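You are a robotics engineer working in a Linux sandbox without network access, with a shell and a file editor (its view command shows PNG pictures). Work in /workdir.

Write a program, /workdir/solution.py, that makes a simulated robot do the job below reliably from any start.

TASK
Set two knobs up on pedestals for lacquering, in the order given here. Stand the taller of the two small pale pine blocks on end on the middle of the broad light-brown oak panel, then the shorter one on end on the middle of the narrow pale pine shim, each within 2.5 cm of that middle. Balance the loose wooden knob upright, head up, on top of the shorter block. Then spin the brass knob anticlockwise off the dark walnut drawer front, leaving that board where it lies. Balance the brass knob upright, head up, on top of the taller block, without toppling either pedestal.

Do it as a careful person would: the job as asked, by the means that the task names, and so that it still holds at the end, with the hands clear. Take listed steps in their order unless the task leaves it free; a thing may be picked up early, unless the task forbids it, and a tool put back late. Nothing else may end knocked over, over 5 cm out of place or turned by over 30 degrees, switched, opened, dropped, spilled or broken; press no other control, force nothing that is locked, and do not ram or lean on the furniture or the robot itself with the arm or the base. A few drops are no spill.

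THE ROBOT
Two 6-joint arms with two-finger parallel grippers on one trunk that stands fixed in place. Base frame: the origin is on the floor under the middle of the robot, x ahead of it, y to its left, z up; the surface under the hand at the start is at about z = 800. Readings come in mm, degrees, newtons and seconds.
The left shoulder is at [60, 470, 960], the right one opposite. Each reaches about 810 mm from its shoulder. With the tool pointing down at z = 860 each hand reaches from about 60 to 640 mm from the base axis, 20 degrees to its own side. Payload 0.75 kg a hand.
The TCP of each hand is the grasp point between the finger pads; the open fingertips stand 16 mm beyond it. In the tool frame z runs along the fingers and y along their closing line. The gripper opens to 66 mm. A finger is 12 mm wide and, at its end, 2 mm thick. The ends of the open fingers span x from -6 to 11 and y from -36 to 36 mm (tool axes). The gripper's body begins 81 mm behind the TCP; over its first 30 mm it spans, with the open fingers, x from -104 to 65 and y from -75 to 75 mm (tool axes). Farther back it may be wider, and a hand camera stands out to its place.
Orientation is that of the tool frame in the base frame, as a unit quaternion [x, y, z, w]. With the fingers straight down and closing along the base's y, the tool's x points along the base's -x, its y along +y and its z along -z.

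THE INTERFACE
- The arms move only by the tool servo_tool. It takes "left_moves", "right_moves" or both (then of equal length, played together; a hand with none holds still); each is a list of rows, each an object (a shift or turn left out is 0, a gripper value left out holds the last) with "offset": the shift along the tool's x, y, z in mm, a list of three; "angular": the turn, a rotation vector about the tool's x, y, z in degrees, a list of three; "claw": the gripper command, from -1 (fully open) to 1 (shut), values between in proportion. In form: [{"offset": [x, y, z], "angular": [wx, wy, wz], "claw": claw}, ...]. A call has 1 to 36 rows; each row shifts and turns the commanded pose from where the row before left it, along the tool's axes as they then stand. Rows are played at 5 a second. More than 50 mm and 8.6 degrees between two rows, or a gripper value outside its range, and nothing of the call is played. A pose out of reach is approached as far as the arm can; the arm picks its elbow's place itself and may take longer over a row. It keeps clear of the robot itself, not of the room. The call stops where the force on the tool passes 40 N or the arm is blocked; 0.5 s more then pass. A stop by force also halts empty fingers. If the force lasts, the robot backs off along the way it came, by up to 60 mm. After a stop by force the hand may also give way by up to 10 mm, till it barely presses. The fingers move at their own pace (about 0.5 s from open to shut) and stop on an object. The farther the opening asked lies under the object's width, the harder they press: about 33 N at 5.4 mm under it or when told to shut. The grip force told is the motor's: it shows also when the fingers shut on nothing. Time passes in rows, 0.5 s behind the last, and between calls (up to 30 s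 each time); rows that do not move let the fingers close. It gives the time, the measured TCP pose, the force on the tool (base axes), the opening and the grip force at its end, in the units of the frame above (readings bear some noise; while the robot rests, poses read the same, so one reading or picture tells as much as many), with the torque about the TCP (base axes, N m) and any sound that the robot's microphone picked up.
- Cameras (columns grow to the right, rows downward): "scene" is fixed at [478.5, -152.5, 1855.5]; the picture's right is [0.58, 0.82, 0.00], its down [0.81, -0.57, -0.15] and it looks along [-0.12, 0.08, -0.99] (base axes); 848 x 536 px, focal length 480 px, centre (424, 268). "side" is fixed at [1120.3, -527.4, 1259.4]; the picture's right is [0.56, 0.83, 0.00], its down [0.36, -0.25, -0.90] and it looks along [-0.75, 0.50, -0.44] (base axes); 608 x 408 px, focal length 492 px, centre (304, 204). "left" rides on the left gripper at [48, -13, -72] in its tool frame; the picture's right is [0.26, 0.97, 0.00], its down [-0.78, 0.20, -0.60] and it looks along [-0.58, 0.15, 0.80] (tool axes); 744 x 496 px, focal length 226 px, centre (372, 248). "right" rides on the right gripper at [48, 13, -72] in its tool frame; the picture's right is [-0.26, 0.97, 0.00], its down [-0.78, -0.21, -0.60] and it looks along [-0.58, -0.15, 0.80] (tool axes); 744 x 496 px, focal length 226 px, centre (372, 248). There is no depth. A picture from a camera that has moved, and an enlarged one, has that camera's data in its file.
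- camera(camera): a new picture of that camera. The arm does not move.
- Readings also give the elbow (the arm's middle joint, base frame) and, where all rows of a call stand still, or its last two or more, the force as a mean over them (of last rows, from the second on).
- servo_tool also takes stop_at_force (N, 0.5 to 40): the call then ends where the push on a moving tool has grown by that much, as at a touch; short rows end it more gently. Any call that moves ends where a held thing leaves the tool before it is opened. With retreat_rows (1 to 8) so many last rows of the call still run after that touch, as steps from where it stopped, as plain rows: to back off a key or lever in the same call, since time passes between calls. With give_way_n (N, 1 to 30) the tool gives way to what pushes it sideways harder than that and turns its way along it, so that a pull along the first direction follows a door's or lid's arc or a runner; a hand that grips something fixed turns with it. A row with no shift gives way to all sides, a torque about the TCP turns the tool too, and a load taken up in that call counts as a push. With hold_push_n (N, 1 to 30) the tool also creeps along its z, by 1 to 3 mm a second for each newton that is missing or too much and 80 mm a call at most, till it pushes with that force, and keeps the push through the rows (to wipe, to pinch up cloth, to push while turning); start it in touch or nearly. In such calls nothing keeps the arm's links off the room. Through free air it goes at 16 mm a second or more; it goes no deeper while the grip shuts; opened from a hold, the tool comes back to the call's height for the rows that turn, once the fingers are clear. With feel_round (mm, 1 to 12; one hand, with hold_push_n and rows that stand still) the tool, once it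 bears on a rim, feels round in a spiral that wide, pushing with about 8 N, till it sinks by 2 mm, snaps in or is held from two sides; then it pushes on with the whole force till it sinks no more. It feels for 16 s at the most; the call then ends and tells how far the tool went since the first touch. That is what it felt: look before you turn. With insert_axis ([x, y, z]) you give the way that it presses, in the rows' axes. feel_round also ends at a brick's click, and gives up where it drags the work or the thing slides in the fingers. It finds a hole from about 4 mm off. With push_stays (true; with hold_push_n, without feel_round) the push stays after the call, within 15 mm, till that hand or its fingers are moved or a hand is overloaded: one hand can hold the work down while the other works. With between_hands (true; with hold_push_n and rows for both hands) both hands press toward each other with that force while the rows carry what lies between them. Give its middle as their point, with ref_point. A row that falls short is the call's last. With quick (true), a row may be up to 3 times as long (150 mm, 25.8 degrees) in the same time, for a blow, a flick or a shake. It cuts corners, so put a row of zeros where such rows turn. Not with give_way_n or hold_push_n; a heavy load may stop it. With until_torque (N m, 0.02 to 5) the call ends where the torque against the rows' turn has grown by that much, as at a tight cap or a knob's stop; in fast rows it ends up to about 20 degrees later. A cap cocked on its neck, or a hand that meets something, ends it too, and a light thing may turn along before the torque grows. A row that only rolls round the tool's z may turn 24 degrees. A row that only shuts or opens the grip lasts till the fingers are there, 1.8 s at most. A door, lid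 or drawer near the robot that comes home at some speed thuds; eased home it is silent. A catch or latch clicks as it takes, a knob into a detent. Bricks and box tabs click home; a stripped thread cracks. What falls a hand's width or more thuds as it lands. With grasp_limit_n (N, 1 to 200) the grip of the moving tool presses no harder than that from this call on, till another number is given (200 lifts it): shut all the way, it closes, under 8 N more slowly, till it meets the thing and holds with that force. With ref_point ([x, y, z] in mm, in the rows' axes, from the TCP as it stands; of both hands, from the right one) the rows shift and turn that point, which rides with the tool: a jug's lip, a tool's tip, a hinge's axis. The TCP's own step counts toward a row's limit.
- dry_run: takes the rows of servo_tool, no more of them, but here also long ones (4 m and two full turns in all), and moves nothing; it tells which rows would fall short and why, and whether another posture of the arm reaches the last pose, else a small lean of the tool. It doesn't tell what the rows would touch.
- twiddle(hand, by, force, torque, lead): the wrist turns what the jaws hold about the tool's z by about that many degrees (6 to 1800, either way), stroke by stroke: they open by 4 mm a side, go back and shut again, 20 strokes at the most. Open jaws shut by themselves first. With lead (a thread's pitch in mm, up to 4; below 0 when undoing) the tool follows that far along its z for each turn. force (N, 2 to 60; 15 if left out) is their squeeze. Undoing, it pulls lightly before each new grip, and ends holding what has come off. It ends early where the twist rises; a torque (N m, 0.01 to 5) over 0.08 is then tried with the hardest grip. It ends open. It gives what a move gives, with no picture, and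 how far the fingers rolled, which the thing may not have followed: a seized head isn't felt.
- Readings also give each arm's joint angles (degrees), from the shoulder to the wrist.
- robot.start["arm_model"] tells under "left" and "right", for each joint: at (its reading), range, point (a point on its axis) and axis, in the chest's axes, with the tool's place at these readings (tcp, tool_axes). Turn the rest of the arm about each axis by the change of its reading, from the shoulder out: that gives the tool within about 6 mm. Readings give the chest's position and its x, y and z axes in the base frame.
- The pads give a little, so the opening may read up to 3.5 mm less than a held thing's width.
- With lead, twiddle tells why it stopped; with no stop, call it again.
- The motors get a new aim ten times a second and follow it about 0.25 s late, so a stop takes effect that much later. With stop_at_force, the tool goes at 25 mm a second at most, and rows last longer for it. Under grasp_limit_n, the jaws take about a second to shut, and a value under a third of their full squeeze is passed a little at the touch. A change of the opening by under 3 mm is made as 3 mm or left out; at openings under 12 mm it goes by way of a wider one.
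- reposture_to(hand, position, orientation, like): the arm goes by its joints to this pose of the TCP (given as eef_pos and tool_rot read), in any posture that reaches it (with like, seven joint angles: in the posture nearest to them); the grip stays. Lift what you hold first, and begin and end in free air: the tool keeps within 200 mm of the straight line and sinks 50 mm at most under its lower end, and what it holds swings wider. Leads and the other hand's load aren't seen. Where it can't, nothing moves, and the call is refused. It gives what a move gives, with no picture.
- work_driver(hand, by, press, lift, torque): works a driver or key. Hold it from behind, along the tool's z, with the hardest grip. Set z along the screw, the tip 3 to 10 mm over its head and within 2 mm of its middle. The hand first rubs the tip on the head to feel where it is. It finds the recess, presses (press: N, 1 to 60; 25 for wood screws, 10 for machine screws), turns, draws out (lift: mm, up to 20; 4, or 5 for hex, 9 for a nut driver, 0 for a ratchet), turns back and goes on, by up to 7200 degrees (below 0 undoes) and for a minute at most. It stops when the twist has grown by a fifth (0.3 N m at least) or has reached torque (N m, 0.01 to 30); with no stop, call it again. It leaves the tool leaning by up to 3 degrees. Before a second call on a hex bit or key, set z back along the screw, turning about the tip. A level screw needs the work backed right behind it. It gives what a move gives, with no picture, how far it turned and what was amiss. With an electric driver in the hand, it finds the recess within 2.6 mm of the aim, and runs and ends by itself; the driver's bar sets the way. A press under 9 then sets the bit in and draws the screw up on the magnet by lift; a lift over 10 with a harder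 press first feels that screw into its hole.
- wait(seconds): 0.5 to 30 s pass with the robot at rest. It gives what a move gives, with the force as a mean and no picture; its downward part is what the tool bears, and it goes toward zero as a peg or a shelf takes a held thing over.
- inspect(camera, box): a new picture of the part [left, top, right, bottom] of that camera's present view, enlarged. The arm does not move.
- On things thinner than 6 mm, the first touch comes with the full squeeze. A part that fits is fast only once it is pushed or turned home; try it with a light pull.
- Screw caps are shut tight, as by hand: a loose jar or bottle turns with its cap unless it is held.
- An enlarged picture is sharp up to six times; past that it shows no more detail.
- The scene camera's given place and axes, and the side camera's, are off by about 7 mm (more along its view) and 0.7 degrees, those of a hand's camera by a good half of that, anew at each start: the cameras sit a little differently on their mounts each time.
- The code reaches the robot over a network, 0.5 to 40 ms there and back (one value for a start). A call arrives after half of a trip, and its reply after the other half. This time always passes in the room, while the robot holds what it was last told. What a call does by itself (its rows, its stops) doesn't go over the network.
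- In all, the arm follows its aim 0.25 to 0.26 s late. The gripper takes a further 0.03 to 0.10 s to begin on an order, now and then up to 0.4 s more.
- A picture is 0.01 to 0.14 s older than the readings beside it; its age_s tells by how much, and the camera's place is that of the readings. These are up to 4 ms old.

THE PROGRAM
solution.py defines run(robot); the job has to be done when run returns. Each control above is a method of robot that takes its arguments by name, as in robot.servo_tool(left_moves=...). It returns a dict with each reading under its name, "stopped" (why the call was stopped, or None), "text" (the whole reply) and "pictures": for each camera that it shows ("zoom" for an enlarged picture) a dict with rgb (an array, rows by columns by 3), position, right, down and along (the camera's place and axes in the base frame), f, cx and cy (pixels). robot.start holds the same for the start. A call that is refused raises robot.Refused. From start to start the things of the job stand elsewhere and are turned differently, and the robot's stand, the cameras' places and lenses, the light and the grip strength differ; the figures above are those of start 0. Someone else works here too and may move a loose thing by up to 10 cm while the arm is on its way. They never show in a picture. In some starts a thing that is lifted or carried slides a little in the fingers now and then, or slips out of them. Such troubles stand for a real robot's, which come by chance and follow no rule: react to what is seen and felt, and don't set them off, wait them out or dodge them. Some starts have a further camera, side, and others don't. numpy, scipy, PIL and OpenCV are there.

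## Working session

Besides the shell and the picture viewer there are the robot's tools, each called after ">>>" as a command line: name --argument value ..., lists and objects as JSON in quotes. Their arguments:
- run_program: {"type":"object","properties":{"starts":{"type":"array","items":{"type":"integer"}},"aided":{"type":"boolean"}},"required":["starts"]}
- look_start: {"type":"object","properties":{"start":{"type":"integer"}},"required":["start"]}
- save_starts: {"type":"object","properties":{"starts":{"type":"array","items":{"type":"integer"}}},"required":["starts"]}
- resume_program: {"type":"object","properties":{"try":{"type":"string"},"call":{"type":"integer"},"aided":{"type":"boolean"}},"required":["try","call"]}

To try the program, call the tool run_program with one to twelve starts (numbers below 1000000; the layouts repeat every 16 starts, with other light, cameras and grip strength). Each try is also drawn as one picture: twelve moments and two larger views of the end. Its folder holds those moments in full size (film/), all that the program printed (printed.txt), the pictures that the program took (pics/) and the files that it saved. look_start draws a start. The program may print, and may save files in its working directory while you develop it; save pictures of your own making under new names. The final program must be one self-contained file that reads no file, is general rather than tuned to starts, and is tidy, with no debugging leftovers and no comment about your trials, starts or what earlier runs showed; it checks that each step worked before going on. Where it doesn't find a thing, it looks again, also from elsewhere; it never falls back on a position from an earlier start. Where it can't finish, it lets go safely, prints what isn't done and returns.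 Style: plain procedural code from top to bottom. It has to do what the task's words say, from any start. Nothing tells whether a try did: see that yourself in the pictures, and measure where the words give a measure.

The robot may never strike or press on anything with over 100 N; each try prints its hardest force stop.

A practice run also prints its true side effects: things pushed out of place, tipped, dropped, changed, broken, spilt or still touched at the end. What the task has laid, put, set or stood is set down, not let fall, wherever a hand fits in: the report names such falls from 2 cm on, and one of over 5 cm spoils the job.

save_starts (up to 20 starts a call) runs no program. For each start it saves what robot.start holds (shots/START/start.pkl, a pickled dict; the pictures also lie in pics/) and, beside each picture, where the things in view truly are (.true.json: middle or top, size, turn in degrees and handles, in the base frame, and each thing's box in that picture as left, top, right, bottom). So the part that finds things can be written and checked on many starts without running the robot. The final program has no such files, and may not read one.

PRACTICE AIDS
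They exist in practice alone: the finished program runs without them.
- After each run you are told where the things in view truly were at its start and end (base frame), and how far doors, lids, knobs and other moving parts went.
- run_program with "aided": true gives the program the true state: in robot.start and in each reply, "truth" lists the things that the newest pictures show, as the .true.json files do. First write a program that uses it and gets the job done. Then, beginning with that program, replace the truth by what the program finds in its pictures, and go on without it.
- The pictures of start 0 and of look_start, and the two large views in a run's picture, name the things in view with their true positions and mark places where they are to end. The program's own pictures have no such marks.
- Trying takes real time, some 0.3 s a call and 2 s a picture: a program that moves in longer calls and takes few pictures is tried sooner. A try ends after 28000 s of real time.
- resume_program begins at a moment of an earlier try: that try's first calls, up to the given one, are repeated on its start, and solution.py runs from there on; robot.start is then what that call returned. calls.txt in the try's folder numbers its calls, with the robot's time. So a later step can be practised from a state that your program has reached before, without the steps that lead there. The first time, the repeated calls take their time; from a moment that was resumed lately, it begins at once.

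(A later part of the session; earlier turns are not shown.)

```bash
cd /workdir/dev; cat p5_move.py p6_job.py hooks.py drop.py brief.sh
```

```text
# ------------------------------------------------------------------ moving

def take_readings(arm, reply):
    arm.read = pose(reply[f'{arm.hand}_eef_pos'])
    arm.read[:3, :3] = Rotation.from_quat(reply[f'{arm.hand}_tool_rot']).as_matrix()
    arm.gap = reply[f'{arm.hand}_finger_gap']
    arm.force = np.array(reply[f'{arm.hand}_force'])


def true_tool(arm):
    return nudge(arm.error, arm.read[:3, 3]) @ arm.read


def play(job, arm, rows, **options):
    """Play rows; a stop or an emptied hand is a setback."""
    for done in range(0, len(rows), 36):
        reply = job.robot.servo_tool(**{f'{arm.hand}_moves': rows[done:done + 36]}, **options)
        take_readings(arm, reply)
        if reply['stopped']:
            arm.command = tool_of(arm, joints_of(arm, arm.read) + arm.sag)
        if arm.held and arm.gap < 8:
            name, arm.held = arm.held, None
            raise Setback(f'the {name} slipped out of the fingers')
        if reply['stopped']:
            raise Setback(f'the {arm.hand} arm was stopped: {reply["stopped"]}')


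def row(step):
    return {'offset': step[:3, 3].tolist(), 'angular': turn_of(step).tolist()}


def commands_for(arm, track):
    """Commands that lead each joint along a track by as much as its friction holds it back."""
    lead = joints_of(arm, arm.command) - track[0]
    commands = [arm.command]
    for before, after in zip(track, track[1:]):
        wanted = arm.sag + FRICTION * np.sign(after - before)
        lead = lead + np.clip(wanted - lead, -5 * abs(after - before), 5 * abs(after - before))
        commands.append(tool_of(arm, after + lead))
    return commands


def move(job, arm, goal, pace=30.0):
    """Move the true tool straight to a pose, easing in and out; pace is in mm a row."""
    end = as_read(arm, goal)
    count = int(1.5 * norm((end - arm.read)[:3, 3]) / pace) + 1
    while True:
        shares = 0.5 - 0.5 * np.cos(np.linspace(0, np.pi, count + 1))
        track = [joints_of(arm, tool) for tool in path(arm, arm.read, end, shares)]
        commands = commands_for(arm, track)
        rows = [row(inv(a) @ b) for a, b in zip(commands, commands[1:])]
        if all(norm(r['offset']) < 49 and norm(r['angular']) < 8.3 for r in rows):
            break
        count += 1
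    arm.command = commands[-1]
    play(job, arm, rows + [{}])
    reached = joints_of(arm, arm.read)
    last = reached - track[max(0, count - 4)]
    sliding_on = (abs(last) > 0.5) & (last * (track[-1] - track[-2]) > 0)
    sag = joints_of(arm, arm.command) - reached - FRICTION * np.sign(last)
    trace('move', arm.hand[0], len(rows), goal[:3, 3], 'miss', (true_tool(arm) - goal)[:3, 3], norm(turn_of(inv(goal) @ true_tool(arm))), 'F', arm.force, 'g', arm.gap)
    trace('joints', arm.hand[0], np.sign(last) * sliding_on, joints_of(arm, arm.command) - reached, arm.sag, reached)
    if count > 3 and abs(sag - arm.sag).max() > 3.5:  # the robot has changed its command itself
        trace('RESYNC', sag - arm.sag)
        arm.command = tool_of(arm, reached + arm.sag + FRICTION * np.sign(last))
    else:
        arm.sag += 0.6 * sliding_on * np.clip(sag - arm.sag, -1, 1)


def travel(job, arm, goal):
    """Go to a pose, rising on the way as far as is needed to pass over everything."""
    points = HAND
    if arm.held:
        points = np.vstack([points, carry(arm.hold, SHAPES[arm.held].edges[::8, 0])])
    start = true_tool(arm)
    shares = np.linspace(0, 1, 12 + int(apart(start, goal) / 20))
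    for height in np.arange(min(start[2, 3], goal[2, 3]), TABLE + 320, 10):
        here, there = (raised(tool, max(0, height - tool[2, 3])) for tool in (start, goal))
        if all(clearance(job, carry(tool, points)) > 28 for tool in path(arm, here, there, shares)):
            break
    if here[2, 3] > start[2, 3]:
        move(job, arm, here)
    move(job, arm, there, 30 if arm.held else 45)
    if there[2, 3] > goal[2, 3]:
        move(job, arm, goal)


def park(job, arm):
    """Rise clear of the things and go to the side, out of the scene camera's way."""
    side, tool = SIDES[arm.hand], true_tool(arm)
    goal = tool_at((300, side * 560, TABLE + 230), side * 10, 0)
    if tool[2, 3] < TABLE + 135:
        move(job, arm, raised(tool, TABLE + 150 - tool[2, 3]), 20)
    if norm((tool - goal)[:3, 3]) > 40:
        travel(job, arm, goal)


def roll(job, arm, angle, pace):
    """Turn the last joint alone; pace is in degrees a row."""
    count = int(abs(angle) / pace) + 1
    arm.command = arm.command @ pose(angles=angle)
    play(job, arm, [{'angular': [0, 0, angle / count]}] * count)


def grip(job, arm, gap, **options):
    play(job, arm, [{'claw': float(np.clip(1 - 2 * gap / OPEN, -1, 1))}, {}], **options)


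# ------------------------------------------------------ looking from the hand

def hand_view(job, arm):
    view = view_of(job.robot.camera(camera=arm.hand)['pictures'][arm.hand], arm.grey)
    arm.read = view.camera @ inv(arm.given_mount)
    return view


def find_mount(job, arm):
    """Find how the hand's camera sits on its mount, by the open fingers in its picture."""
    side = SIDES[arm.hand]
    for heading in (-40, -70, -10):
        move(job, arm, tool_at((400, side * 220, TABLE + 220), side * heading, 0), 45)
        view = view_of(job.robot.camera(camera=arm.hand)['pictures'][arm.hand])
        view.camera = arm.given_mount = inv(arm.read) @ view.camera
        motion, _, shares = fit(view, fingers(np.eye(4), arm.gap, ['finger']),
                                fingers(pose((0, 0, 2)), arm.gap, ['knuckle']),
                                view.camera[:3, 3], loose(4, 0.3))
        arm.mount, arm.grey = inv(motion) @ view.camera, view.grey
        trace('mount', arm.hand, (arm.mount - arm.given_mount)[:3, 3], shares)
        if min(shares.values()) > 0.7:
            return


def look(job, arm, spread, target=None):
    """Find where the hand truly is among the things, and how it holds its load.
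    A target that is not seen where it should be is a setback."""
    view = hand_view(job, arm)
    riders = fingers(np.eye(4), arm.gap)
    if arm.held:
        view.camera = arm.mount
        best = 0.55
        for slide in ((3, 1, 3, 3, 7, 3), (7, 1, 7, 6, 20, 6)):
            _, fitted, shares = fit(view, {arm.held: arm.hold}, riders, np.zeros(3),
                                    np.array(slide, float))
            trace('hold', shares, fitted[arm.held][:3, 3], 'moved', (fitted[arm.held] - arm.hold)[:3, 3], turn_of(fitted[arm.held] @ inv(arm.hold)))
            if shares[arm.held] > best:
                best, arm.hold = shares[arm.held], fitted[arm.held]
            if best > 0.72:
                break
        riders[arm.held] = arm.hold
    tool = true_tool(arm)
    view.camera = tool @ arm.mount
    things = without(job.world, arm.held)
    slack = {name: sliding(1.5, 0.7) * (name != target) if upright(frame) else loose(3, 8)
             for name, frame in things.items()}
    riders = {name: tool @ frame for name, frame in riders.items()}
    motion, fitted, shares = fit(view, things, riders, tool[:3, 3], spread, slack)
    tool, view.camera = inv(motion) @ tool, inv(motion) @ view.camera
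    error = np.r_[(tool - arm.read)[:3, 3], turn_of(tool @ inv(arm.read))]
    trace('look', target, error[:3], error[3:], {n[:5]: round(float(s), 2) for n, s in shares.items() if s})
    if target:
        if shares[target] < 0.55:
            job.doubted = target
            arm.error = arm.error / 2  # the belief about the hand may be what is wrong
            raise Setback(f'the {target} is not where it was')
        job.world[target] = inv(motion) @ fitted[target]
    if any(share >= 0.55 for share in shares.values()):
        arm.error = error
    return view


def scene_view(job, before):
    """Find the boards from above; at first their known sizes also correct the camera's pose."""
    view = view_of(job.robot.camera(camera='scene')['pictures']['scene'])
    if job.scene is not None:
        view.camera = job.scene
    find_boards(job, view, before)
    if job.scene is None:
        motion, boards, _ = refine(view, job.world, {}, view.camera[:3, 3],
                                   np.array((0, 0, 10, 0.6, 0.6, 0)),
                                   dict.fromkeys(job.world, sliding(30, 3)))
        job.scene = view.camera = inv(motion) @ view.camera
        job.world = {name: inv(motion) @ frame for name, frame in boards.items()}
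    return view


def lookout(job, spot, swing):
    """An arm and a pose from which its camera sees a spot aslant."""
    arm = min(job.arms, key=lambda arm: norm(spot - arm.shoulder))
    for back in range(110, 700, 40):
        tool = (pose((*spot[:2], TABLE + 180), 'z', bearing(spot - arm.shoulder) + swing)
                @ tool_at((-back, 0, 0), 0, 25))
        if strain(arm, tool) < 4:
            return arm, tool
    return arm, tool_at((350, SIDES[arm.hand] * 300, TABLE + 180), bearing(spot - arm.shoulder), 0)


def survey(job):
    """Find all the things anew: from above, and what that leaves open with a hand's camera."""
    before, job.world, seen = without(job.world, job.doubted), {}, []
    view = scene_view(job, before)
    spots = [middle(*piece) for piece in without(before, *BOARDS).items()]
    doubtful = find_pieces(job, 'scene', view, spots, seen, before)
    map_table(job, view)
    hints = {**before, **job.world}
    spots = [(middle(name, hints[name]), swing) for swing in (-25, 25)
             for name in sorted(doubtful) + missing(job) if name in hints]
    round_trip = [(spot, 0) for spot in block((400, 650), (-450, -150, 200), (TABLE,))]
    for count, (spot, swing) in enumerate(spots + round_trip):
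        if not missing(job) and (not doubtful or count >= len(spots)):
            break
        arm, tool = lookout(job, spot, swing)
        travel(job, arm, tool)
        view = look(job, arm, loose(9, 4))
        find_boards(job, view, before)
        doubtful = find_pieces(job, arm.hand, view, [spot], seen, before)
        park(job, arm)
    job.doubted = None


# ---------------------------------------------------------------- handling

def home_in(job, arm, name, hold):
    """Bring the open fingers to where they will hold a thing so."""
    for _ in range(5):
        look(job, arm, loose(2, 1), name)
        grasp = job.world[name] @ inv(hold)
        miss = (inv(grasp) @ true_tool(arm))[:3, 3]
        trace('AT grasp', miss)
        if norm(miss / (2.2, 2.2, 3.3)) < 1:
            return
        move(job, arm, grasp, 8)
    if norm((true_tool(arm) - grasp)[:3, 3]) > 7:
        raise Setback(f'the fingers did not get round the {name}')


def reach_for(job, arm, name, hold):
    """Come down over a thing, looking at it on the way."""
    travel(job, arm, hover(job.world[name] @ inv(hold)))
    for spread, height in ((loose(9, 4), 32), (loose(3, 1.5), 14)):
        look(job, arm, spread, name)
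        move(job, arm, raised(job.world[name] @ inv(hold), height), 12)
    home_in(job, arm, name, hold)


def close_on(job, arm, name):
    hold = inv(true_tool(arm)) @ job.world[name]
    grip(job, arm, 0, grasp_limit_n=25)
    trace('closed', arm.gap)
    if abs(arm.gap - SHAPES[name].size[1]) > 8:
        raise Setback(f'the fingers missed the {name}')
    arm.held, arm.hold = name, hold
    del job.world[name]


def pick_up(job, name, ranks):
    """Take a loose thing in a way that suits the best rank of berths within reach."""
    for rank, berths in enumerate(ranks):
        total, arm, frame, hold = best_grasp(job, name, berths)
        if arm:
            trace('plan', name, rank, total, arm.hand, 180 - lean_of(frame @ inv(hold)), joints_of(arm, frame @ inv(hold)))
            job.world[name] = frame
            reach_for(job, arm, name, hold)
            close_on(job, arm, name)
            move(job, arm, raised(true_tool(arm), 30), 10)
            return arm
    raise Setback(f'the {name} is out of reach')


def unscrew(job, name, board):
    """Spin a knob off its board in long strokes of the wrist, and end holding it."""
    hold = inv(tool_at((0, 0, SHAPES[name].rim + 5), 0, 0))
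    foot = job.world[name][:3, 3]
    arm = min(job.arms, key=lambda arm: norm(foot - arm.shoulder))
    wound_up = bearing(foot - arm.shoulder) - STROKE / 2
    job.world[name] = pose(foot, 'z', wound_up)
    reach_for(job, arm, name, hold)
    for stroke in range(8):
        close_on(job, arm, name)
        try:
            roll(job, arm, -STROKE, 15)
            look(job, arm, loose(3, 2), board)
            foot = (true_tool(arm) @ arm.hold)[:3, 3]
            trace('AT turned', foot - top(board, job.world[board])[:3, 3])
            if stroke and comes_off(job, arm, board):
                move(job, arm, raised(true_tool(arm), 20), 10)
                return arm
        except Setback:
            arm.held = None
            raise
        job.world[name], arm.held = pose(foot, 'z', wound_up), None
        grip(job, arm, 50)
        roll(job, arm, STROKE, 23)
        home_in(job, arm, name, hold)
    raise Setback(f'the {name} does not come off')


def comes_off(job, arm, board):
    """Pull lightly at the held knob and see whether it parts from the board."""
    foot, hand = (true_tool(arm) @ arm.hold)[2, 3], arm.read[2, 3]
    for _ in range(3):
        move(job, arm, raised(true_tool(arm), 9), 3)
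        look(job, arm, loose(3, 2), board)
        trace('AT pulled', (true_tool(arm) @ arm.hold)[2, 3] - foot, arm.read[2, 3] - hand)
        if (true_tool(arm) @ arm.hold)[2, 3] > foot + 2.5:
            return True
        if arm.read[2, 3] > hand + 5:
            break
    return False


def set_down(job, arm, bearer, tool):
    """Lower the held thing to where a tool pose would put it, and let go."""
    name, rest = arm.held, tool @ arm.hold
    travel(job, arm, hover(tool))
    look(job, arm, loose(9, 4), bearer)
    height = last = 24
    for _ in range(12):
        goal = swung((tool @ arm.hold)[:3, 2], rest[:3, 2]) @ tool
        goal[:3, 3] += (rest - goal @ arm.hold)[:3, 3]
        if norm(turn_of(inv(tool) @ goal)) > 5 and cost(job, arm, goal, name) == np.inf:
            raise Setback(f'the {name} has turned in the fingers')
        move(job, arm, raised(goal, height), 10)
        look(job, arm, loose(2.5, 1.2), bearer)
        frame = true_tool(arm) @ arm.hold
        gap = lowest(name, frame) - lowest(name, rest)
        miss = max(apart(frame, rest), lean_of(inv(rest) @ frame))
        trace('AT foot', height, (frame - rest)[:2, 3], gap, lean_of(inv(rest) @ frame))
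        if gap > 16:
            height = 10
        elif miss > (3.5 if gap > 6 else 6.5):
            height = gap if gap > 6 else 12
        elif gap > 1.5 and (height > 0 or gap > 4 or gap < last - 1):
            height = min(height, 0.5) - 1.5
        else:
            break
        last = gap
    else:
        raise Setback(f'the {name} could not be brought to its place')
    job.world[name], arm.held = pose((*(frame - rest)[:2, 3], 0)) @ rest, None
    grip(job, arm, arm.gap + 8)
    grip(job, arm, OPEN)
    move(job, arm, hover(true_tool(arm)), 10)


def put_down(job, arm, ranks):
    """Leave the held thing in the best rank of berths within reach."""
    for rank, berths in enumerate(ranks):
        total, bearer, tool = best_place(job, arm, arm.held, arm.hold, berths)
        if total < np.inf:
            trace('place', rank, total, bearer, tool[:3, 3], joints_of(arm, tool))
            set_down(job, arm, bearer, tool)
            return
    raise Setback(f'there is no place for the {arm.held} within reach')


# ----------------------------------------------------------------- the job

def advance(job, name, base):
    """Bring a thing onto its base, or to where it can be taken in a better way."""
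    if name in missing(job) or base in missing(job):
        raise Setback(f'not found: {", ".join(missing(job))}')
    ranks = berths_for(job, name, base)
    arm = next((arm for arm in job.arms if arm.held), None)
    if arm is None and name == 'brass knob' and stands_on(job.world, name, 'drawer front'):
        arm = unscrew(job, name, 'drawer front')
    elif arm is None:
        arm = pick_up(job, name, ranks)
    elif arm.held != name:
        ranks = berths_for(job, arm.held, base)[1:]
    put_down(job, arm, ranks)


def stand_back(job):
    for arm in job.arms:
        if not arm.held and arm.gap < OPEN - 4:
            grip(job, arm, OPEN)
        park(job, arm)


def run(robot):
    job = SimpleNamespace(robot=robot, world={}, scene=None, clutter=KDTree(np.empty((0, 2))),
                          bare=[], doubted=None, arms=[arm_of(robot.start, hand) for hand in SIDES])
    for arm in job.arms:
        find_mount(job, arm)
        park(job, arm)
    for _ in range(22):
        try:
            stand_back(job)
            survey(job)
            trace('WORLD', {n[:5]: np.r_[f[:3, 3], lean_of(f)] for n, f in job.world.items()})
            undone = [step for step in STEPS if not stands_on(job.world, *step)]
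            if not undone:
                print('Both knobs stand on their pedestals.')
                return
            advance(job, *undone[0])
        except (Setback, robot.Refused) as setback:
            trace('SETBACK', setback)
    print('Not done')




# ---- development hooks
import pickle as _pickle, time as _time, traceback as _tb
_LOG = []
_SHOW = []
def _fmt(a):
    if isinstance(a, np.ndarray): return '[' + ' '.join(f'{v:.1f}' for v in a.ravel()) + ']'
    if isinstance(a, (float, np.floating)): return f'{a:.2f}'.rstrip('0').rstrip('.')
    if isinstance(a, dict): return '{' + ' '.join(f'{k}:{_fmt(v)}' for k, v in a.items()) + '}'
    if isinstance(a, (list, tuple)): return '(' + ' '.join(_fmt(v) for v in a) + ')'
    return str(a)
_OUT = [None]
def trace(*a): print(f'#{len(_LOG)}', *[_fmt(x) for x in a], file=_OUT[0], flush=True)
class _Rec:
    def __init__(s, r): s.r = r; s.start = r.start; s.Refused = r.Refused
    def __getattr__(s, n):
        def f(**k):
            try: r = getattr(s.r, n)(**k)
            except s.Refused as e:
                _LOG.append((n, k, str(e))); trace('REFUSED', n, e); raise
            _LOG.append((n, k, r))
            if n == 'camera' and k['camera'] == 'scene' and 'truth' in r:
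                trace('TRUTH', [(t['name'][:5], round(max(t['size'])), t['centre'], t['tilt'], t['yaw']) for t in r['truth'] if t['tilt'] > 3 and ('block' in t['name'] or 'knob' in t['name'])])
            odd = [l for l in r['text'].split('\n') if not l.startswith(('time_s', 'left_', 'right_', 'chest', 'left joints', 'right joints', 'taken', 'stops so far')) and 'of its own' not in l]
            if odd or r['stopped']: trace('TEXT', n, r.get('time_s'), odd, r['stopped'])
            return r
        return f
_run = run
def run(robot):
    t = _time.time(); _OUT[0] = open('trace.txt', 'w')
    try: _run(_Rec(robot))
    except Exception:
        trace(_tb.format_exc()); raise
    finally:
        _pickle.dump((robot.start, _LOG), open('log.pkl', 'wb'))
        print(f'real {_time.time() - t:.0f} cpu {_time.process_time():.0f}')

_play = play; _dropped = set(); _rng = []
def play(job, arm, rows, **options):
    if not _rng: _rng.append(np.random.default_rng(int(abs(job.robot.start['left_eef_pos'][0]) * 10)))
    far = sum(norm(r.get('offset', [0])) for r in rows)
    if arm.held and far > 130 and arm.held not in _dropped and arm.held in _DROP:
        _dropped.add(arm.held)
        k = int(len(rows) * _rng[0].uniform(0.1, 0.7))
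        rows = rows[:k] + [{**rows[k], 'claw': float(1 - 2 * (arm.gap + 12) / OPEN)}] + rows[k + 1:k + 4]
        _play(job, arm, rows)
        name, arm.held = arm.held, None
        arm.command = tool_of(arm, joints_of(arm, arm.read) + arm.sag)
        trace('DROP', name, (true_tool(arm) @ arm.hold)[:3, 3])
        raise Setback('dropped')
    _play(job, arm, rows, **options)
_advance = advance; _fails = [0]
def advance(job, name, base):
    try: _advance(job, name, base); _fails[0] = 0
    except Setback:
        _fails[0] += 1
        if _fails[0] > 3 and name != 'brass knob':
            global STEPS
            trace('SETBACK SKIP', name); _SKIP.add(name); _fails[0] = 0
        elif _fails[0] > 3: _SKIP.add(name)
        raise
_SKIP = set(); _stands = stands_on
import sys as _sys
def stands_on(world, name, base):
    return _stands(world, name, base) or (_sys._getframe(1).f_code.co_name == 'run' and (name in _SKIP or base in _SKIP))
_DROP = BLOCKS + KNOBS
#!/bin/sh
for r in "$@"; do echo "== $r"; grep -E " (plan|place|DROP|RESYNC|SETBACK|TEXT|REFUSED|AT turned|AT pulled) |Error|line " /workdir/runs/$r/trace.txt | cut -c1-200; done
```

```bash
cd /workdir/dev; cat p2_vision.py p3_survey.py
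```

```text
# ---------------------------------------------------------------- pictures

def view_of(picture, grey=None):
    """Prepare a picture: its camera, its materials by tint against the table, its edges."""
    camera = pose(picture['position'])
    axes = np.c_[picture['right'], picture['down'], picture['along']]
    camera[:3, :3] = Rotation.from_matrix(axes).as_matrix()
    sharp = cv2.GaussianBlur(picture['rgb'].astype(np.float32), (0, 0), 0.7)
    soft = cv2.GaussianBlur(sharp, (0, 0), 1.0)
    tint = -np.diff(np.log(soft + 4))
    if grey is None:
        grey, pale = np.array((0.02, 0.08)), tint[soft[..., 1] > 70][::7]
        for span in (0.12, 0.06, 0.03):
            grey = np.median(np.vstack([pale[norm(pale - grey, axis=1) < span], grey]), axis=0)
    warm, red = (tint - grey) @ (0.6, 0.8), (tint - grey) @ (0.8, -0.6)
    stuff = {'pine': (warm > 0.10) & (warm < 0.36) & (abs(red) < 0.07),
             'oak': (warm > 0.22) & (warm < 0.55) & (abs(red) < 0.08),
             'walnut': (red > 0.07) & (warm > 0.08),
             'brass': (warm > 0.45) | (warm > 0.2) & (red < -0.05),
             'black': (soft.max(2) < 80) & (red < 0.07)}
    light = np.log(soft + 10)
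    mean = light.mean(2, keepdims=True)
    layers = np.dstack([mean, 2 * (light - mean)])
    dx, dy = cv2.Sobel(layers, -1, 1, 0), cv2.Sobel(layers, -1, 0, 1)
    slope = 250 * np.sqrt(((dx + 1j * dy) ** 2).sum(2))
    edges = cv2.Canny(slope.real.astype(np.int16), slope.imag.astype(np.int16), 30, 60,
                      L2gradient=True) > 0
    return SimpleNamespace(camera=camera, f=picture['f'], sharp=sharp, grey=grey, stuff=stuff,
                           centre=np.array((picture['cx'], picture['cy'])) - 0.5, warm=warm,
                           size=np.array(edges.shape[::-1]), distances={}, focus=None,
                           edges=np.argwhere(edges)[:, ::-1], slants=np.angle(slope[edges]))


def project(view, points):
    seen = carry(inv(view.camera), points)
    return view.centre + view.f * seen[..., :2] / np.maximum(seen[..., 2:], 1.0)


def on_level(view, pixels, height):
    """Where the rays through some pixels meet a level plane."""
    rays = np.c_[(pixels - view.centre) / view.f, np.ones(len(pixels))] @ view.camera[:3, :3].T
    eye = view.camera[:3, 3]
    return eye + rays * (height - eye[2]) / np.minimum(rays[:, 2:], -0.01)


def cells(view, pixels):
    """The rows and columns of the picture that are nearest to some pixels."""
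    whole = np.clip(pixels + 0.5, 0, view.size - 1).astype(int)
    return whole[..., 1], whole[..., 0]


def edge_distances(view, stuff):
    """For 16 directions: how far each pixel is from an edge of that material facing so."""
    if stuff not in view.distances:
        maps = []
        for facing in np.arange(16) * np.pi / 8:
            out = np.array((np.cos(facing), np.sin(facing)))
            edges = view.edges[abs(np.cos(view.slants - facing)) > 0.92]
            for depth in (2.5, 4):
                edges = edges[view.stuff[stuff][cells(view, edges - depth * out)]]
            blank = np.ones(view.size[::-1], np.uint8)
            blank[cells(view, edges)] = 0
            far = np.minimum(cv2.distanceTransform(blank, cv2.DIST_L2, 3), 99)
            maps.append(np.pad(far[1:-1, 1:-1].round().astype(np.uint8), 1, constant_values=12))
        view.distances[stuff] = np.array(maps)
    return view.distances[stuff]


def hidden(eye, points, things):
    """Which points lie behind one of the things."""
    covered = np.zeros(len(points), bool)
    for name, frame in things.items():
        start, ends = carry(inv(frame), eye), carry(inv(frame), points)
        for faces in SHAPES[name].faces:
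            a = faces[:, :3] @ start + faces[:, 3] + 0.15
            b = ends @ faces[:, :3].T + faces[:, 3] + 0.15
            crossing = a / (a - b + 1e-12)
            covered |= (np.where(b < a, crossing, 0).max(1, initial=0)
                        < np.where(b > a, crossing, 1).min(1, initial=1))
    return covered


def outline(view, name, frame, others, most):
    """Points on a thing's visible edges, their outward normals in the picture,
    and which of them belong to its silhouette."""
    eye = view.camera[:3, 3]
    edges = SHAPES[name].edges
    front = (edges[:, 2:] * (carry(inv(frame), eye) - edges[:, :1])).sum(2) > 0
    rim = front[:, 0] != front[:, 1]
    keep = rim | front.all(1) & ((edges[:, 2] * edges[:, 3]).sum(1) < 0.8)
    edges, rim = edges[keep], rim[keep]
    points = carry(frame, edges[:, 0])
    pixels = project(view, points)
    along = project(view, carry(frame, edges[:, 0] + edges[:, 1])) - pixels
    out = project(view, carry(frame, edges[:, 0] + 0.1 * edges[:, 2:].sum(1))) - pixels
    length = norm(along, axis=1) + 1e-9
    normals = along[:, ::-1] * (1, -1) / length[:, None]
    normals *= np.sign((normals * out).sum(1, keepdims=True))
    keep = np.flatnonzero(((pixels > 5) & (pixels < view.size - 6)).all(1))
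    spacing = max(3, length[keep].sum() / most)
    keep = keep[np.diff(np.cumsum(length[keep]) // spacing, prepend=0) > 0]
    keep = keep[~hidden(eye, points[keep], {**others, name: frame})]
    return points[keep], normals[keep], rim[keep]


def likeness(view, name, points, normals, blur):
    """How well each of many placings of an outline lies on the picture's edges."""
    facing = np.round(np.arctan2(normals[:, 1], normals[:, 0]) * 8 / np.pi).astype(int) % 16
    far = edge_distances(view, SHAPES[name].stuff)[(facing, *cells(view, project(view, points)))]
    return (1 / (1 + (far / blur) ** 2)).mean(-1)


def align(view, things, others, pivot, spread):
    """Search for the common motion that lays the things roughly on the picture's edges."""
    outlines = {}
    for name, frame in things.items():
        points, normals, rim = outline(view, name, frame, {**things, **others}, 60)
        if rim.sum() > 5:
            outlines[name] = points[rim], normals[rim], norm(project(view, points).std(0)) ** 0.5
    total = sum(weight for _, _, weight in outlines.values())
    random = np.random.default_rng(0)
    trials = random.normal(size=(3000, 6))
    for blur in (20, 14, 10, 7, 5, 3, 2, 2):
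        steps = trials * spread
        turns = Rotation.from_rotvec(-steps[:, 3:], degrees=True).as_matrix()
        score = -0.003 * (trials ** 2).sum(1)
        for name, (points, normals, weight) in outlines.items():
            moved = (points - pivot) @ turns + pivot + steps[:, None, :3]
            score += weight / total * likeness(view, name, moved, normals, blur)
        best = trials[np.argsort(-score)[:60]]
        a, b, c = best[random.integers(60, size=(3, 1200))]
        trials = np.vstack([best, a + 0.6 * (b - c) + 0.03 * random.normal(size=a.shape)])
    return nudge(best[0] * spread, pivot)


def edges_across(view, stuff, pixels, normals, reach):
    """Edges of a material on short lines across an outline: their offsets and strengths."""
    offsets = np.arange(-reach - 1.5, reach + 1.6, 0.5)
    lines = pixels[:, None] + offsets[:, None] * normals[:, None]
    along = normals[:, None, ::-1] * (1, -1)
    colour = np.mean([cv2.remap(view.sharp, (lines + k * along).astype(np.float32), None,
                                cv2.INTER_LINEAR, borderMode=cv2.BORDER_REPLICATE)
                      for k in range(-2, 3)], axis=0)
    change = (colour[:, 4:] - colour[:, :-4]) / (colour.mean(1, keepdims=True) + 10)
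    strength = np.sqrt(change.mean(2) ** 2 + 12 * change.var(2))
    a, b, c = strength[:, :-2], strength[:, 1:-1], strength[:, 2:]
    inside = view.stuff[stuff][cells(view, lines[:, 3:-3] - 3 * normals[:, None])]
    peak = (b >= a) & (b > c) & (b > 0.02) & inside
    return (offsets[3:-3] + peak * 0.25 * (a - c) / np.minimum(a - 2 * b + c, -1e-9),
            peak * np.minimum(b / 0.12, 1))


def refine(view, things, others, pivot, spread, slack=None):
    """Fit outlines to nearby edges. The things move together by about spread, and each
    on its own by its slack. Gives the common motion, the new poses and, for each thing,
    the share of its visible silhouette that lies on edges."""
    slack = slack or {}
    scale = np.concatenate([spread, *(slack.get(name, np.zeros(6)) for name in things)])
    motion, gone = np.eye(4), np.zeros(len(scale))
    for reach in (6, 4, 2.5, 2):
        effects, found, owners = [], [], []
        for k, (name, frame) in enumerate(things.items(), 1):
            points, normals, rim = outline(view, name, frame, {**things, **others}, 160)
            if rim.sum() < 8:
                continue
            offsets, strengths = edges_across(view, SHAPES[name].stuff, project(view, points),
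                                              normals, 2 * reach)
            seen = carry(inv(view.camera), points)
            unit = np.maximum(1, 0.45 * view.f / seen[:, 2:])
            found.append((offsets / unit, strengths))
            pull = np.c_[normals, -(normals * seen[:, :2]).sum(1) / seen[:, 2]]
            pull = view.f / seen[:, 2:] / unit * pull @ view.camera[:3, :3].T
            effect = np.zeros((len(points), len(things) + 1, 6))
            for slot, about in ((0, pivot), (k, frame[:3, 3])):
                effect[:, slot] = np.c_[pull, np.radians(np.cross(points - about, pull))]
            effects.append(effect.reshape(len(points), -1) * scale)
            owners.append(k * rim)
        if not effects:
            return motion, things, dict.fromkeys(things, 0.0)
        effect, owners = np.vstack(effects), np.concatenate(owners)
        offsets, strengths = np.concatenate(found, axis=1)
        step, each = np.zeros(len(scale)), np.arange(len(effect))
        for width in reach * np.array((1, 0.8, 0.6, 0.5, 0.4)):
            misses = offsets - (effect @ step)[:, None]
            pick = each, (strengths * np.exp(-0.5 * (misses / width) ** 2)).argmax(1)
            weight = (strengths[pick] / (1 + (2 * misses[pick] / width) ** 2) / width) ** 2
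            weight[owners == 0] *= 0.15
            step = np.linalg.solve(effect.T * weight @ effect + np.eye(len(scale)),
                                   effect.T @ (weight * offsets[pick]) - gone)
        gone += step
        common, *own = (step * scale).reshape(-1, 6)
        motion = nudge(common, pivot) @ motion
        things = {name: nudge(common, pivot) @ nudge(alone, frame[:3, 3]) @ frame
                  for alone, (name, frame) in zip(own, things.items())}
    hits = (strengths[pick] > 0.25) & (abs(offsets[pick] - effect @ step) < 1.3)
    return motion, things, {name: hits[owners == k].sum() / max(1, (owners == k).sum())
                            for k, name in enumerate(things, 1)}


def fit(view, things, others, pivot, spread, slack=None):
    """Search roughly, then refine."""
    rough = align(view, things, others, pivot, spread)
    things = {name: rough @ frame for name, frame in things.items()}
    fine, things, shares = refine(view, things, others, pivot, spread, slack)
    return fine @ rough, things, shares


def loose(shift, turn):
    return np.repeat((shift, turn), 3).astype(float)


def sliding(shift, turn):
    return np.array((shift, shift, 0, 0, 0, turn), float)


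# ---------------------------------------------------------- finding the things

def surfaces(world, name):
    """What a thing may rest on, as (name, height); None is the table."""
    bearers = () if name in BOARDS else BOARDS + BLOCKS * (name in KNOBS)
    return [(None, TABLE)] + [(other, top(other, world[other])[2, 3]) for other in bearers
                              if other in world and upright(world[other])]


def spots_on(view, name, world, bearer, height, rise):
    """A grid of spots on a surface over which the picture shows the thing's material."""
    mask = view.stuff[SHAPES[name].stuff].astype(np.uint8)
    room = cv2.distanceTransform(cv2.medianBlur(mask, 5), cv2.DIST_L2, 3)
    if name in BOARDS:
        mask = cv2.morphologyEx((room > 3).astype(np.uint8), cv2.MORPH_CLOSE, np.ones((45, 45)))
    else:
        mask = room > 3
    grid = 6 if name in BOARDS else 2.5
    pixels = 2 * np.argwhere(mask[::2, ::2])[:, ::-1]
    if view.focus is not None:
        pixels = pixels[norm(pixels - project(view, view.focus), axis=1) < view.size[1] / 4]
    spots = on_level(view, pixels, height + rise)
    spots = spots[(spots[:, 0] > 190) & (spots[:, 0] < 900) & (abs(spots[:, 1]) < 700)]
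    spots = np.unique((spots[:, :2] / grid).round(), axis=0) * grid
    spots = np.c_[spots, np.full(len(spots), height)]
    if bearer:
        return spots[over(bearer, world[bearer], spots)]
    for other, _ in surfaces(world, name)[1:]:
        spots = spots[~over(other, world[other], spots)]
    return spots


def best_spot(view, name, spots, yaw, lean):
    """Over which of some spots a thing's outline matches best: score, spot and yaw."""
    centre = np.median(spots, axis=0)
    points, normals, _ = outline(view, name, resting(name, centre, yaw, lean), {}, 50)
    if len(points) <= 10:
        return 0, centre, yaw
    scores = likeness(view, name, points + (spots - centre)[:, None], normals, 3)
    return scores.max(), spots[scores.argmax()], yaw


def search(view, name, world):
    """Likely poses of a thing in a picture, for each surface and each way to rest on it."""
    nearby = block(np.arange(-4, 4.1, 0.5), np.arange(-4, 4.1, 0.5), (0,))
    guesses = []
    for (bearer, height), lean in product(surfaces(world, name), SHAPES[name].leans):
        rise = middle(name, resting(name, (0, 0, 0), 0, lean))[2]
        spots = spots_on(view, name, world, bearer, height, rise)
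        if not len(spots):
            continue
        if name in KNOBS:
            yaws = range(0, 360, 15) if 30 < lean < 150 else [0]
        else:
            yaws = range(0, 180, 4) if name in BOARDS else range(0, 90 + lean, 10)
        rough = sorted((best_spot(view, name, spots, yaw, lean) for yaw in yaws), key=first)[-4:]
        score, spot, yaw = max((best_spot(view, name, spot + nearby, yaw, lean)
                                for _, spot, yaw in rough), key=first)
        if score > 0.4:
            guesses.append(resting(name, spot, yaw, lean))
    return guesses


def filled(view, name, frame):
    """The share of a thing's image that shows its material."""
    mask = np.zeros(view.size[::-1], np.uint8)
    for part in SHAPES[name].parts:
        corners = project(view, carry(frame, part)).round().astype(np.int32)
        cv2.fillConvexPoly(mask, cv2.convexHull(corners), 1)
    return view.stuff[SHAPES[name].stuff][mask > 0].sum() / max(1, mask.sum())


def sightings(view, name, world):
    """Fitted poses of a thing that lie wholly in a picture, as (merit, name, pose)."""
    found = []
    for guess in search(view, name, world) + ([world[name]] if name in world else []):
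        spread = sliding(6, 8)
        if name not in BOARDS:
            spread += (0, 0, 1.5, 1, 1, 0) if upright(guess) else (0, 0, 2, 5, 5, 0)
        _, fitted, shares = refine(view, {name: guess}, {}, middle(name, guess), spread)
        frame = fitted[name]
        pixels = project(view, carry(frame, SHAPES[name].corners))
        if name in BOARDS or ((pixels > 0) & (pixels < view.size)).all():
            merit = shares[name] * min(1, 0.2 + filled(view, name, frame))
            if upright(guess):
                frame = pose((*middle(name, frame)[:2], guess[2, 3]), 'z', bearing(frame[:2, 0]))
            found.append((merit, name, frame))
    return found


def enlarged(job, camera, view, spot):
    """An enlarged picture of the surroundings of a spot; None if it is out of view."""
    centre = project(view, spot)
    if ((centre < 0) | (centre > view.size)).any():
        return None
    share = 190 * view.f / norm(spot - view.camera[:3, 3]) / view.size[1]
    size = (view.size * min(share, 1)).round()
    corner = np.clip((centre - size / 2).round(), 0, view.size - size)
    reply = job.robot.inspect(camera=camera, box=[int(v) for v in (*corner, *corner + size)])
    close = view_of(reply['pictures']['zoom'], view.grey)
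    close.camera = view.camera
    return close


def patches(view, world):
    """The places of the patches of wood or brass that the boards don't account for."""
    spots = []
    for stuff, board in (('pine', 'shim'), ('oak', 'panel'), ('brass', None)):
        mask = view.stuff[stuff] & ((view.warm < 0.27) == (stuff == 'pine')) & ~view.stuff['black']
        mask = mask.astype(np.uint8)
        if board in world:
            corners = project(view, carry(world[board], SHAPES[board].corners))
            cv2.fillConvexPoly(mask, cv2.convexHull(corners.round().astype(np.int32)), 0)
        mask = cv2.morphologyEx(mask, cv2.MORPH_OPEN, np.ones((5, 5)))
        spots += list(on_level(view, cv2.connectedComponentsWithStats(mask)[3][1:], TABLE + 30))
    return [spot for spot in spots if 190 < spot[0] < 900 and abs(spot[1]) < 700]


def missing(job):
    held = [arm.held for arm in job.arms]
    return [name for name in BOARDS + BLOCKS + KNOBS if name not in [*job.world, *held]]


def weigh(seen, name, before):
    """The likeliest distinct poses of a thing, each with the weight of its evidence: its
    merit from each viewpoint, more if it was there before, less if it has fallen over."""
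    seen = [[(merit, frame) for merit, what, frame in view if what == name] for view in seen]
    options = []
    for _, frame in sorted(sum(seen, []), key=first, reverse=True):
        if not any(alike(name, frame, other) for _, other in options):
            merits = [max((merit - 0.6 for merit, other in view if alike(name, frame, other)),
                          default=-1) for view in seen]
            weight = sum(merit for merit in merits if merit > 0) or max(merits)
            weight += 0.25 * (name in before and alike(name, frame, before[name]))
            options.append((weight - 0.08 * (not upright(frame)), frame))
    return sorted((option for option in options if option[0] > 0), key=first)[-3:]


def settle(job, seen, before):
    """Take the likeliest poses at which no two pieces overlap into the world.
    Gives the pieces for which another pose is nearly as likely."""
    job.world = without(job.world, *BLOCKS, *KNOBS)
    names = [name for name in missing(job) if name not in BOARDS]
    layouts = []
    for options in product(*(weigh(seen, name, before) + [(0, None)] for name in names)):
        layout = {name: frame for name, (weight, frame) in zip(names, options) if weight}
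        if all(norm(middle(*a) - middle(*b)) > 28 for a, b in combinations(layout.items(), 2)):
            layouts.append((sum(weight for weight, _ in options), layout))
    most, best = max(layouts, key=lambda layout: layout[0])
    job.world.update(best)
    return {name for weight, layout in layouts for name in best
            if weight > most - 0.12 and layout.get(name) is not best[name]}


def find_boards(job, view, before):
    """Add the boards that a picture shows to the world."""
    for name in BOARDS:
        if name not in job.world:
            merit, _, frame = max(sightings(view, name, before), key=first, default=(0, name, None))
            trace('board', name, merit)
            if merit > 0.5:
                job.world[name] = frame


def find_pieces(job, camera, view, spots, seen, before):
    """Look for the blocks and knobs in enlarged pictures: at some spots, then, while any is
    missing, at whatever else is wood or brass. Gives those that are still in doubt."""
    seen.append([])
    doubtful = settle(job, seen, before)
    sought = doubtful | set(missing(job)) - set(BOARDS)
    world = {**before, **job.world}
    places = [(spot, spot) for spot in spots + patches(view, world)]
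    places += [(middle(name, world[name]), None) for name in BOARDS if name in job.world]
    for count, (spot, focus) in enumerate(places):
        if count >= len(spots) and not doubtful and not sought & set(missing(job)):
            break
        if focus is not None and any(norm((spot - other)[:2]) < 20 for other, _ in places[:count]):
            continue
        close = enlarged(job, camera, view, spot)
        if close is None:
            continue
        close.focus = focus
        for name, base in STEPS:
            for merit, _, frame in sightings(close, name, world) if name in sought else []:
                seen[-1].append((merit, name, frame))
                if name in KNOBS and stands_on({**world, name: frame}, name, base):
                    seen[-1].append((0.7 * merit, base, world[base]))  # hidden by its knob
        doubtful = settle(job, seen, before)
    trace('pieces', doubtful, [(n[:5], round(w, 2), f[:3, 3].round().tolist(), round(lean_of(f))) for n in sought for w, f in weigh(seen, n, before)])
    return doubtful


def map_table(job, view):
    """Note where the table is bare, and where dark things that are not part of the job lie."""
    grid = np.mgrid[200:900:10, -760:760:10, TABLE:TABLE + 1].T[0]
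    pixels = project(view, grid)
    light = view.sharp[cells(view, pixels)][..., 1] * ((pixels > 0) & (pixels < view.size)).all(2)
    pale = light > 0.6 * np.percentile(light, 70)
    known = hidden(view.camera[:3, 3], grid.reshape(-1, 3), job.world).reshape(pale.shape)
    dark = ndimage.binary_opening(~pale & ~ndimage.binary_dilation(known, iterations=2))
    job.clutter = KDTree(grid[dark & ndimage.binary_fill_holes(~dark)][:, :2])
    room = 10 * ndimage.distance_transform_edt(pale & ~known)
    job.bare = grid[::5, ::5][room[::5, ::5] > 45]


def stands_on(world, name, base):
    """Whether a thing stands upright near the middle of another's top."""
    if name not in world or base not in world:
        return False
    offset = world[name][:3, 3] - top(base, world[base])[:3, 3]
    return (upright(world[name]) and upright(world[base]) and abs(offset[2]) < 8
            and norm(offset[:2]) < (18 if base in BOARDS else 11))
```

```bash
cd /workdir; ls runs | tail -8; for s in 13 14 15; do echo == $s; grep -E " (plan|place|DROP|RESYNC|SETBACK|TEXT|REFUSED|TRUTH) " runs/010_start$s/trace.txt | grep -v "TRUTH ()" | cut -c1-230; done
```

```text
009_start8
009_start9
010_start10
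010_start11
010_start13
010_start14
010_start15
010_start16
== 13
#11 plan tall block 0 0.16 right 15 [35.5 14.9 116.8 -17.8 39.8 62.0]
#21 place 0 0 panel [587.0 -280.5 880.0] [19.7 46.9 61.8 0.2 56.0 -0.0]
#22 DROP tall block [539.7 -287.1 863.4]
#22 SETBACK dropped
#26 TRUTH ((pine  70 (351 -299 817) 90 96))
#30 plan tall block 0 3.47 right 35 [23.4 49.8 74.8 9.4 89.3 13.6]
#40 place 0 0.6 panel [584.4 -287.7 882.0] [2.5 51.3 69.7 63.3 63.3 -110.3]
#55 TRUTH ((pine  70 (579 -286 851) 180 169))
#59 plan short block 0 0.97 left 25 [-60.2 21.2 116.2 33.7 49.4 -117.1]
#69 place 0 0 shim [584.0 182.5 857.6] [-28.7 50.5 62.2 -0.1 42.1 0.1]
#71 DROP short block [465.1 209.0 866.1]
#71 SETBACK dropped
#75 TRUTH ((pine  70 (579 -286 851) 180 169) (pine  50 (349 299 817) 90 98))
#79 plan short block 0 3.11 left 40 [-6.3 35.6 105.1 -40.5 64.7 -39.8]
#89 place 0 0.44 shim [580.8 178.4 859.7] [-43.6 60.1 54.4 55.8 63.3 -100.6]
#106 TRUTH ((pine  70 (579 -286 851) 180 169))
#110 plan wooden knob 0 0.8 left 25 [-30.4 34.9 96.3 -31.3 34.3 67.7]
#120 place 0 0 short block [586.5 186.7 897.2] [-28.3 47.8 59.2 0.1 48.0 -0.0]
#121 DROP wooden knob [570.5 195.3 915.7]
#121 SETBACK dropped
#124 TRUTH ((pine  70 (579 -286 851) 180 169) (large 46 (396 208 820) 180 8))
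#135 SETBACK the wooden knob is out of reach
#136 TRUTH ((pine  70 (579 -286 851) 180 169) (large 46 (396 208 820) 180 8))
#140 SETBACK the wooden knob is out of reach
#141 TRUTH ((pine  70 (579 -286 851) 180 169) (large 46 (396 208 820) 180 8))
#145 SETBACK SKIP wooden knob
#145 SETBACK the wooden knob is out of reach
#146 TRUTH ((pine  70 (579 -286 851) 180 169) (large 46 (396 208 820) 180 8))
#174 place 1 2.24 drawer front [409.9 -102.8 846.0] [46.6 49.1 63.4 -0.6 67.8 0.4]
#189 TRUTH ((pine  70 (579 -286 851) 180 169) (large 46 (396 208 820) 180 8))
#193 plan brass knob 0 2.22 right 15 [46.9 40.4 80.2 -1.0 44.4 3.2]
#205 place 0 0.1 tall block [586.0 -281.9 912.5] [21.2 45.3 58.1 -4.8 62.4 18.2]
#207 DROP brass knob [528.0 -230.5 920.1]
#207 SETBACK dropped
#210 TRUTH ((pine  70 (579 -286 851) 180 169) (large 46 (396 208 820) 180 8) (brass 34 (513 -152 816) 180 -132))
#214 plan brass knob 0 2.22 right 15 [35.7 52.0 63.2 -1.9 49.8 6.6]
#216 SETBACK the brass knob is not where it was
#219 TRUTH ((pine  70 (579 -286 851) 180 169) (large 46 (396 208 820) 180 8) (brass 34 (513 -152 816) 180 -132))
#223 plan brass knob 0 2.32 right 20 [36.0 49.4 69.2 -3.2 41.5 8.1]
#225 SETBACK the brass knob is not where it was
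#228 TRUTH ((pine  70 (579 -286 851) 180 169) (large 46 (396 208 820) 180 8) (brass 34 (513 -152 816) 180 -132))
#232 plan brass knob 0 2.32 right 20 [36.0 49.4 69.2 -3.3 41.5 8.6]
#234 SETBACK the brass knob is not where it was
#237 TRUTH ((pine  70 (579 -286 851) 180 169) (large 46 (396 208 820) 180 8) (brass 34 (513 -152 816) 180 -132))
== 14
#11 plan tall block 0 0.32 right 20 [67.2 18.2 113.5 -25.3 38.1 69.1]
#21 place 0 0.18 panel [612.7 -272.1 879.1] [19.7 49.5 58.3 0.2 52.0 -0.2]
#23 DROP tall block [433.0 -221.0 859.4]
#23 SETBACK dropped
#27 TRUTH ((pine  70 (263 -254 817) 90 -17))
#31 plan tall block 0 3.2 right 20 [54.3 32.3 100.8 -7.2 65.9 -15.5]
#41 place 2 1.89 None [424.7 -244.2 826.0] [31.7 49.7 68.9 0.1 81.2 0.4]
#56 TRUTH ((pine  70 (406 -261 817) 90 58))
#60 plan tall block 0 3.29 right 20 [31.6 49.6 69.3 0.1 81.1 0.2]
#62 SETBACK the tall block is not where it was
#65 TRUTH ((pine  70 (435 -307 817) 90 121))
#69 plan tall block 0 3.17 right 20 [25.2 50.3 67.9 -1.8 81.7 -4.7]
#79 place 0 0.83 panel [611.0 -276.9 879.6] [1.0 60.3 62.2 77.8 70.1 -118.0]
#94 TRUTH ((pine  70 (619 -269 851) 180 -101))
#98 plan short block 0 0.09 left 10 [-47.0 17.1 117.9 -11.0 38.1 50.7]
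#108 place 0 0.19 shim [558.7 239.6 857.1] [-24.9 49.9 60.1 0.3 60.3 -0.2]
#110 DROP short block [549.3 243.6 863.5]
#110 SETBACK dropped
#114 TRUTH ((pine  70 (619 -269 851) 180 -101))
#118 plan short block 0 0.11 left 15 [-28.0 37.0 87.1 -6.4 41.7 20.8]
#128 place 0 0 shim [559.7 239.4 857.0] [-24.7 46.8 66.7 -0.2 51.3 0.1]
#143 TRUTH ((pine  70 (619 -269 851) 180 -101))
#147 plan wooden knob 0 0.51 left 15 [-34.3 28.5 104.2 2.5 32.4 -7.3]
#157 place 0 0 short block [560.2 238.9 895.2] [-25.0 44.2 63.4 0.7 57.4 -0.5]
#158 DROP wooden knob [532.5 244.5 905.8]
#158 SETBACK dropped
#161 TRUTH ((pine  70 (619 -269 851) 180 -101) (large 46 (448 230 818) 67 -17))
#165 plan wooden knob 0 1.72 left 5 [-32.3 45.4 74.0 0.3 65.6 3.1]
#175 place 0 0.72 short block [557.7 246.3 898.2] [-5.2 50.6 74.0 -73.9 67.8 119.0]
#190 TRUTH ((pine  70 (619 -269 851) 180 -101))
#217 place 1 1.82 drawer front [329.0 -54.6 847.3] [56.6 46.2 68.3 1.4 65.2 -1.1]
#220 SETBACK the drawer front is not where it was
#222 TEXT servo_tool 295.6 (heard: thud) None
#222 DROP brass knob [304.7 -421.2 985.6]
#222 SETBACK dropped
#225 TRUTH ((pine  70 (619 -269 851) 180 -101) (brass 34 (339 -312 814) 71 -86))
#228 plan brass knob 0 4.17 right 5 [26.8 24.2 112.0 4.8 47.5 41.3]
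#244 place 0 0.76 tall block [612.1 -275.3 914.0] [1.1 56.9 61.9 77.0 70.9 -114.9]
#259 TRUTH ((pine  70 (619 -269 851) 180 -101))
== 15
#11 plan tall block 0 3.62 right 45 [74.2 15.3 131.4 -57.7 56.4 138.9]
#21 place 0 2.68 panel [639.4 -113.6 879.2] [35.5 58.6 51.0 -27.9 29.4 38.4]
#22 DROP tall block [459.7 -184.1 847.7]
#22 SETBACK dropped
#26 TRUTH ((pine  70 (338 -312 817) 90 144))
#30 plan tall block 0 3.51 right 25 [38.0 39.6 89.7 -7.4 74.8 -13.6]
#40 place 0 0.65 panel [632.5 -115.3 881.5] [41.8 59.7 59.9 -87.8 35.8 107.0]
#55 TRUTH ((pine  70 (651 -129 851) 180 91))
#59 plan short block 0 2.93 left 45 [-6.3 52.1 70.9 -38.5 84.3 132.5]
#69 place 0 2.41 shim [633.7 116.5 857.6] [-35.6 59.3 53.8 31.1 27.0 -41.6]
#71 DROP short block [598.7 141.8 868.8]
#71 SETBACK dropped
#75 TRUTH ((pine  70 (651 -129 851) 180 91) (pine  50 (529 109 817) 90 -37))
#79 SETBACK the short block is out of reach
#80 TRUTH ((pine  70 (651 -129 851) 180 91) (pine  50 (529 109 817) 90 -37))
#84 SETBACK the short block is out of reach
#85 TRUTH ((pine  70 (651 -129 851) 180 91) (pine  50 (529 109 817) 90 -37))
#89 SETBACK SKIP short block
#89 SETBACK the short block is out of reach
#90 TRUTH ((pine  70 (651 -129 851) 180 91) (pine  50 (529 109 817) 90 -37))
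#121 place 1 3.34 drawer front [323.4 42.1 847.0] [-58.5 46.6 67.8 0.2 63.6 -0.2]
#136 TRUTH ((pine  70 (651 -129 851) 180 91) (pine  50 (529 109 817) 90 -37))
#140 plan brass knob 0 4.58 right 50 [49.8 49.9 77.4 68.6 42.4 -104.7]
#154 place 0 0.9 tall block [641.0 -115.1 912.2] [27.2 54.9 53.5 33.4 27.4 -42.9]
#155 TEXT servo_tool 205.9 (heard: thud) None
#155 DROP brass knob [603.2 -117.0 931.2]
#155 SETBACK dropped
#158 TRUTH ((pine  70 (651 -129 851) 180 91) (pine  50 (529 109 817) 90 -37) (brass 34 (470 -98 816) 180 -115))
#169 SETBACK the brass knob is out of reach
#170 TRUTH ((pine  70 (651 -129 851) 180 91) (pine  50 (529 109 817) 90 -37) (brass 34 (470 -98 816) 180 -115))
#174 SETBACK the brass knob is out of reach
#175 TRUTH ((pine  70 (651 -129 851) 180 91) (pine  50 (529 109 817) 90 -37) (brass 34 (470 -98 816) 180 -115))
#179 SETBACK the brass knob is out of reach
#180 TRUTH ((pine  70 (651 -129 851) 180 91) (pine  50 (529 109 817) 90 -37) (brass 34 (470 -98 816) 180 -115))
```

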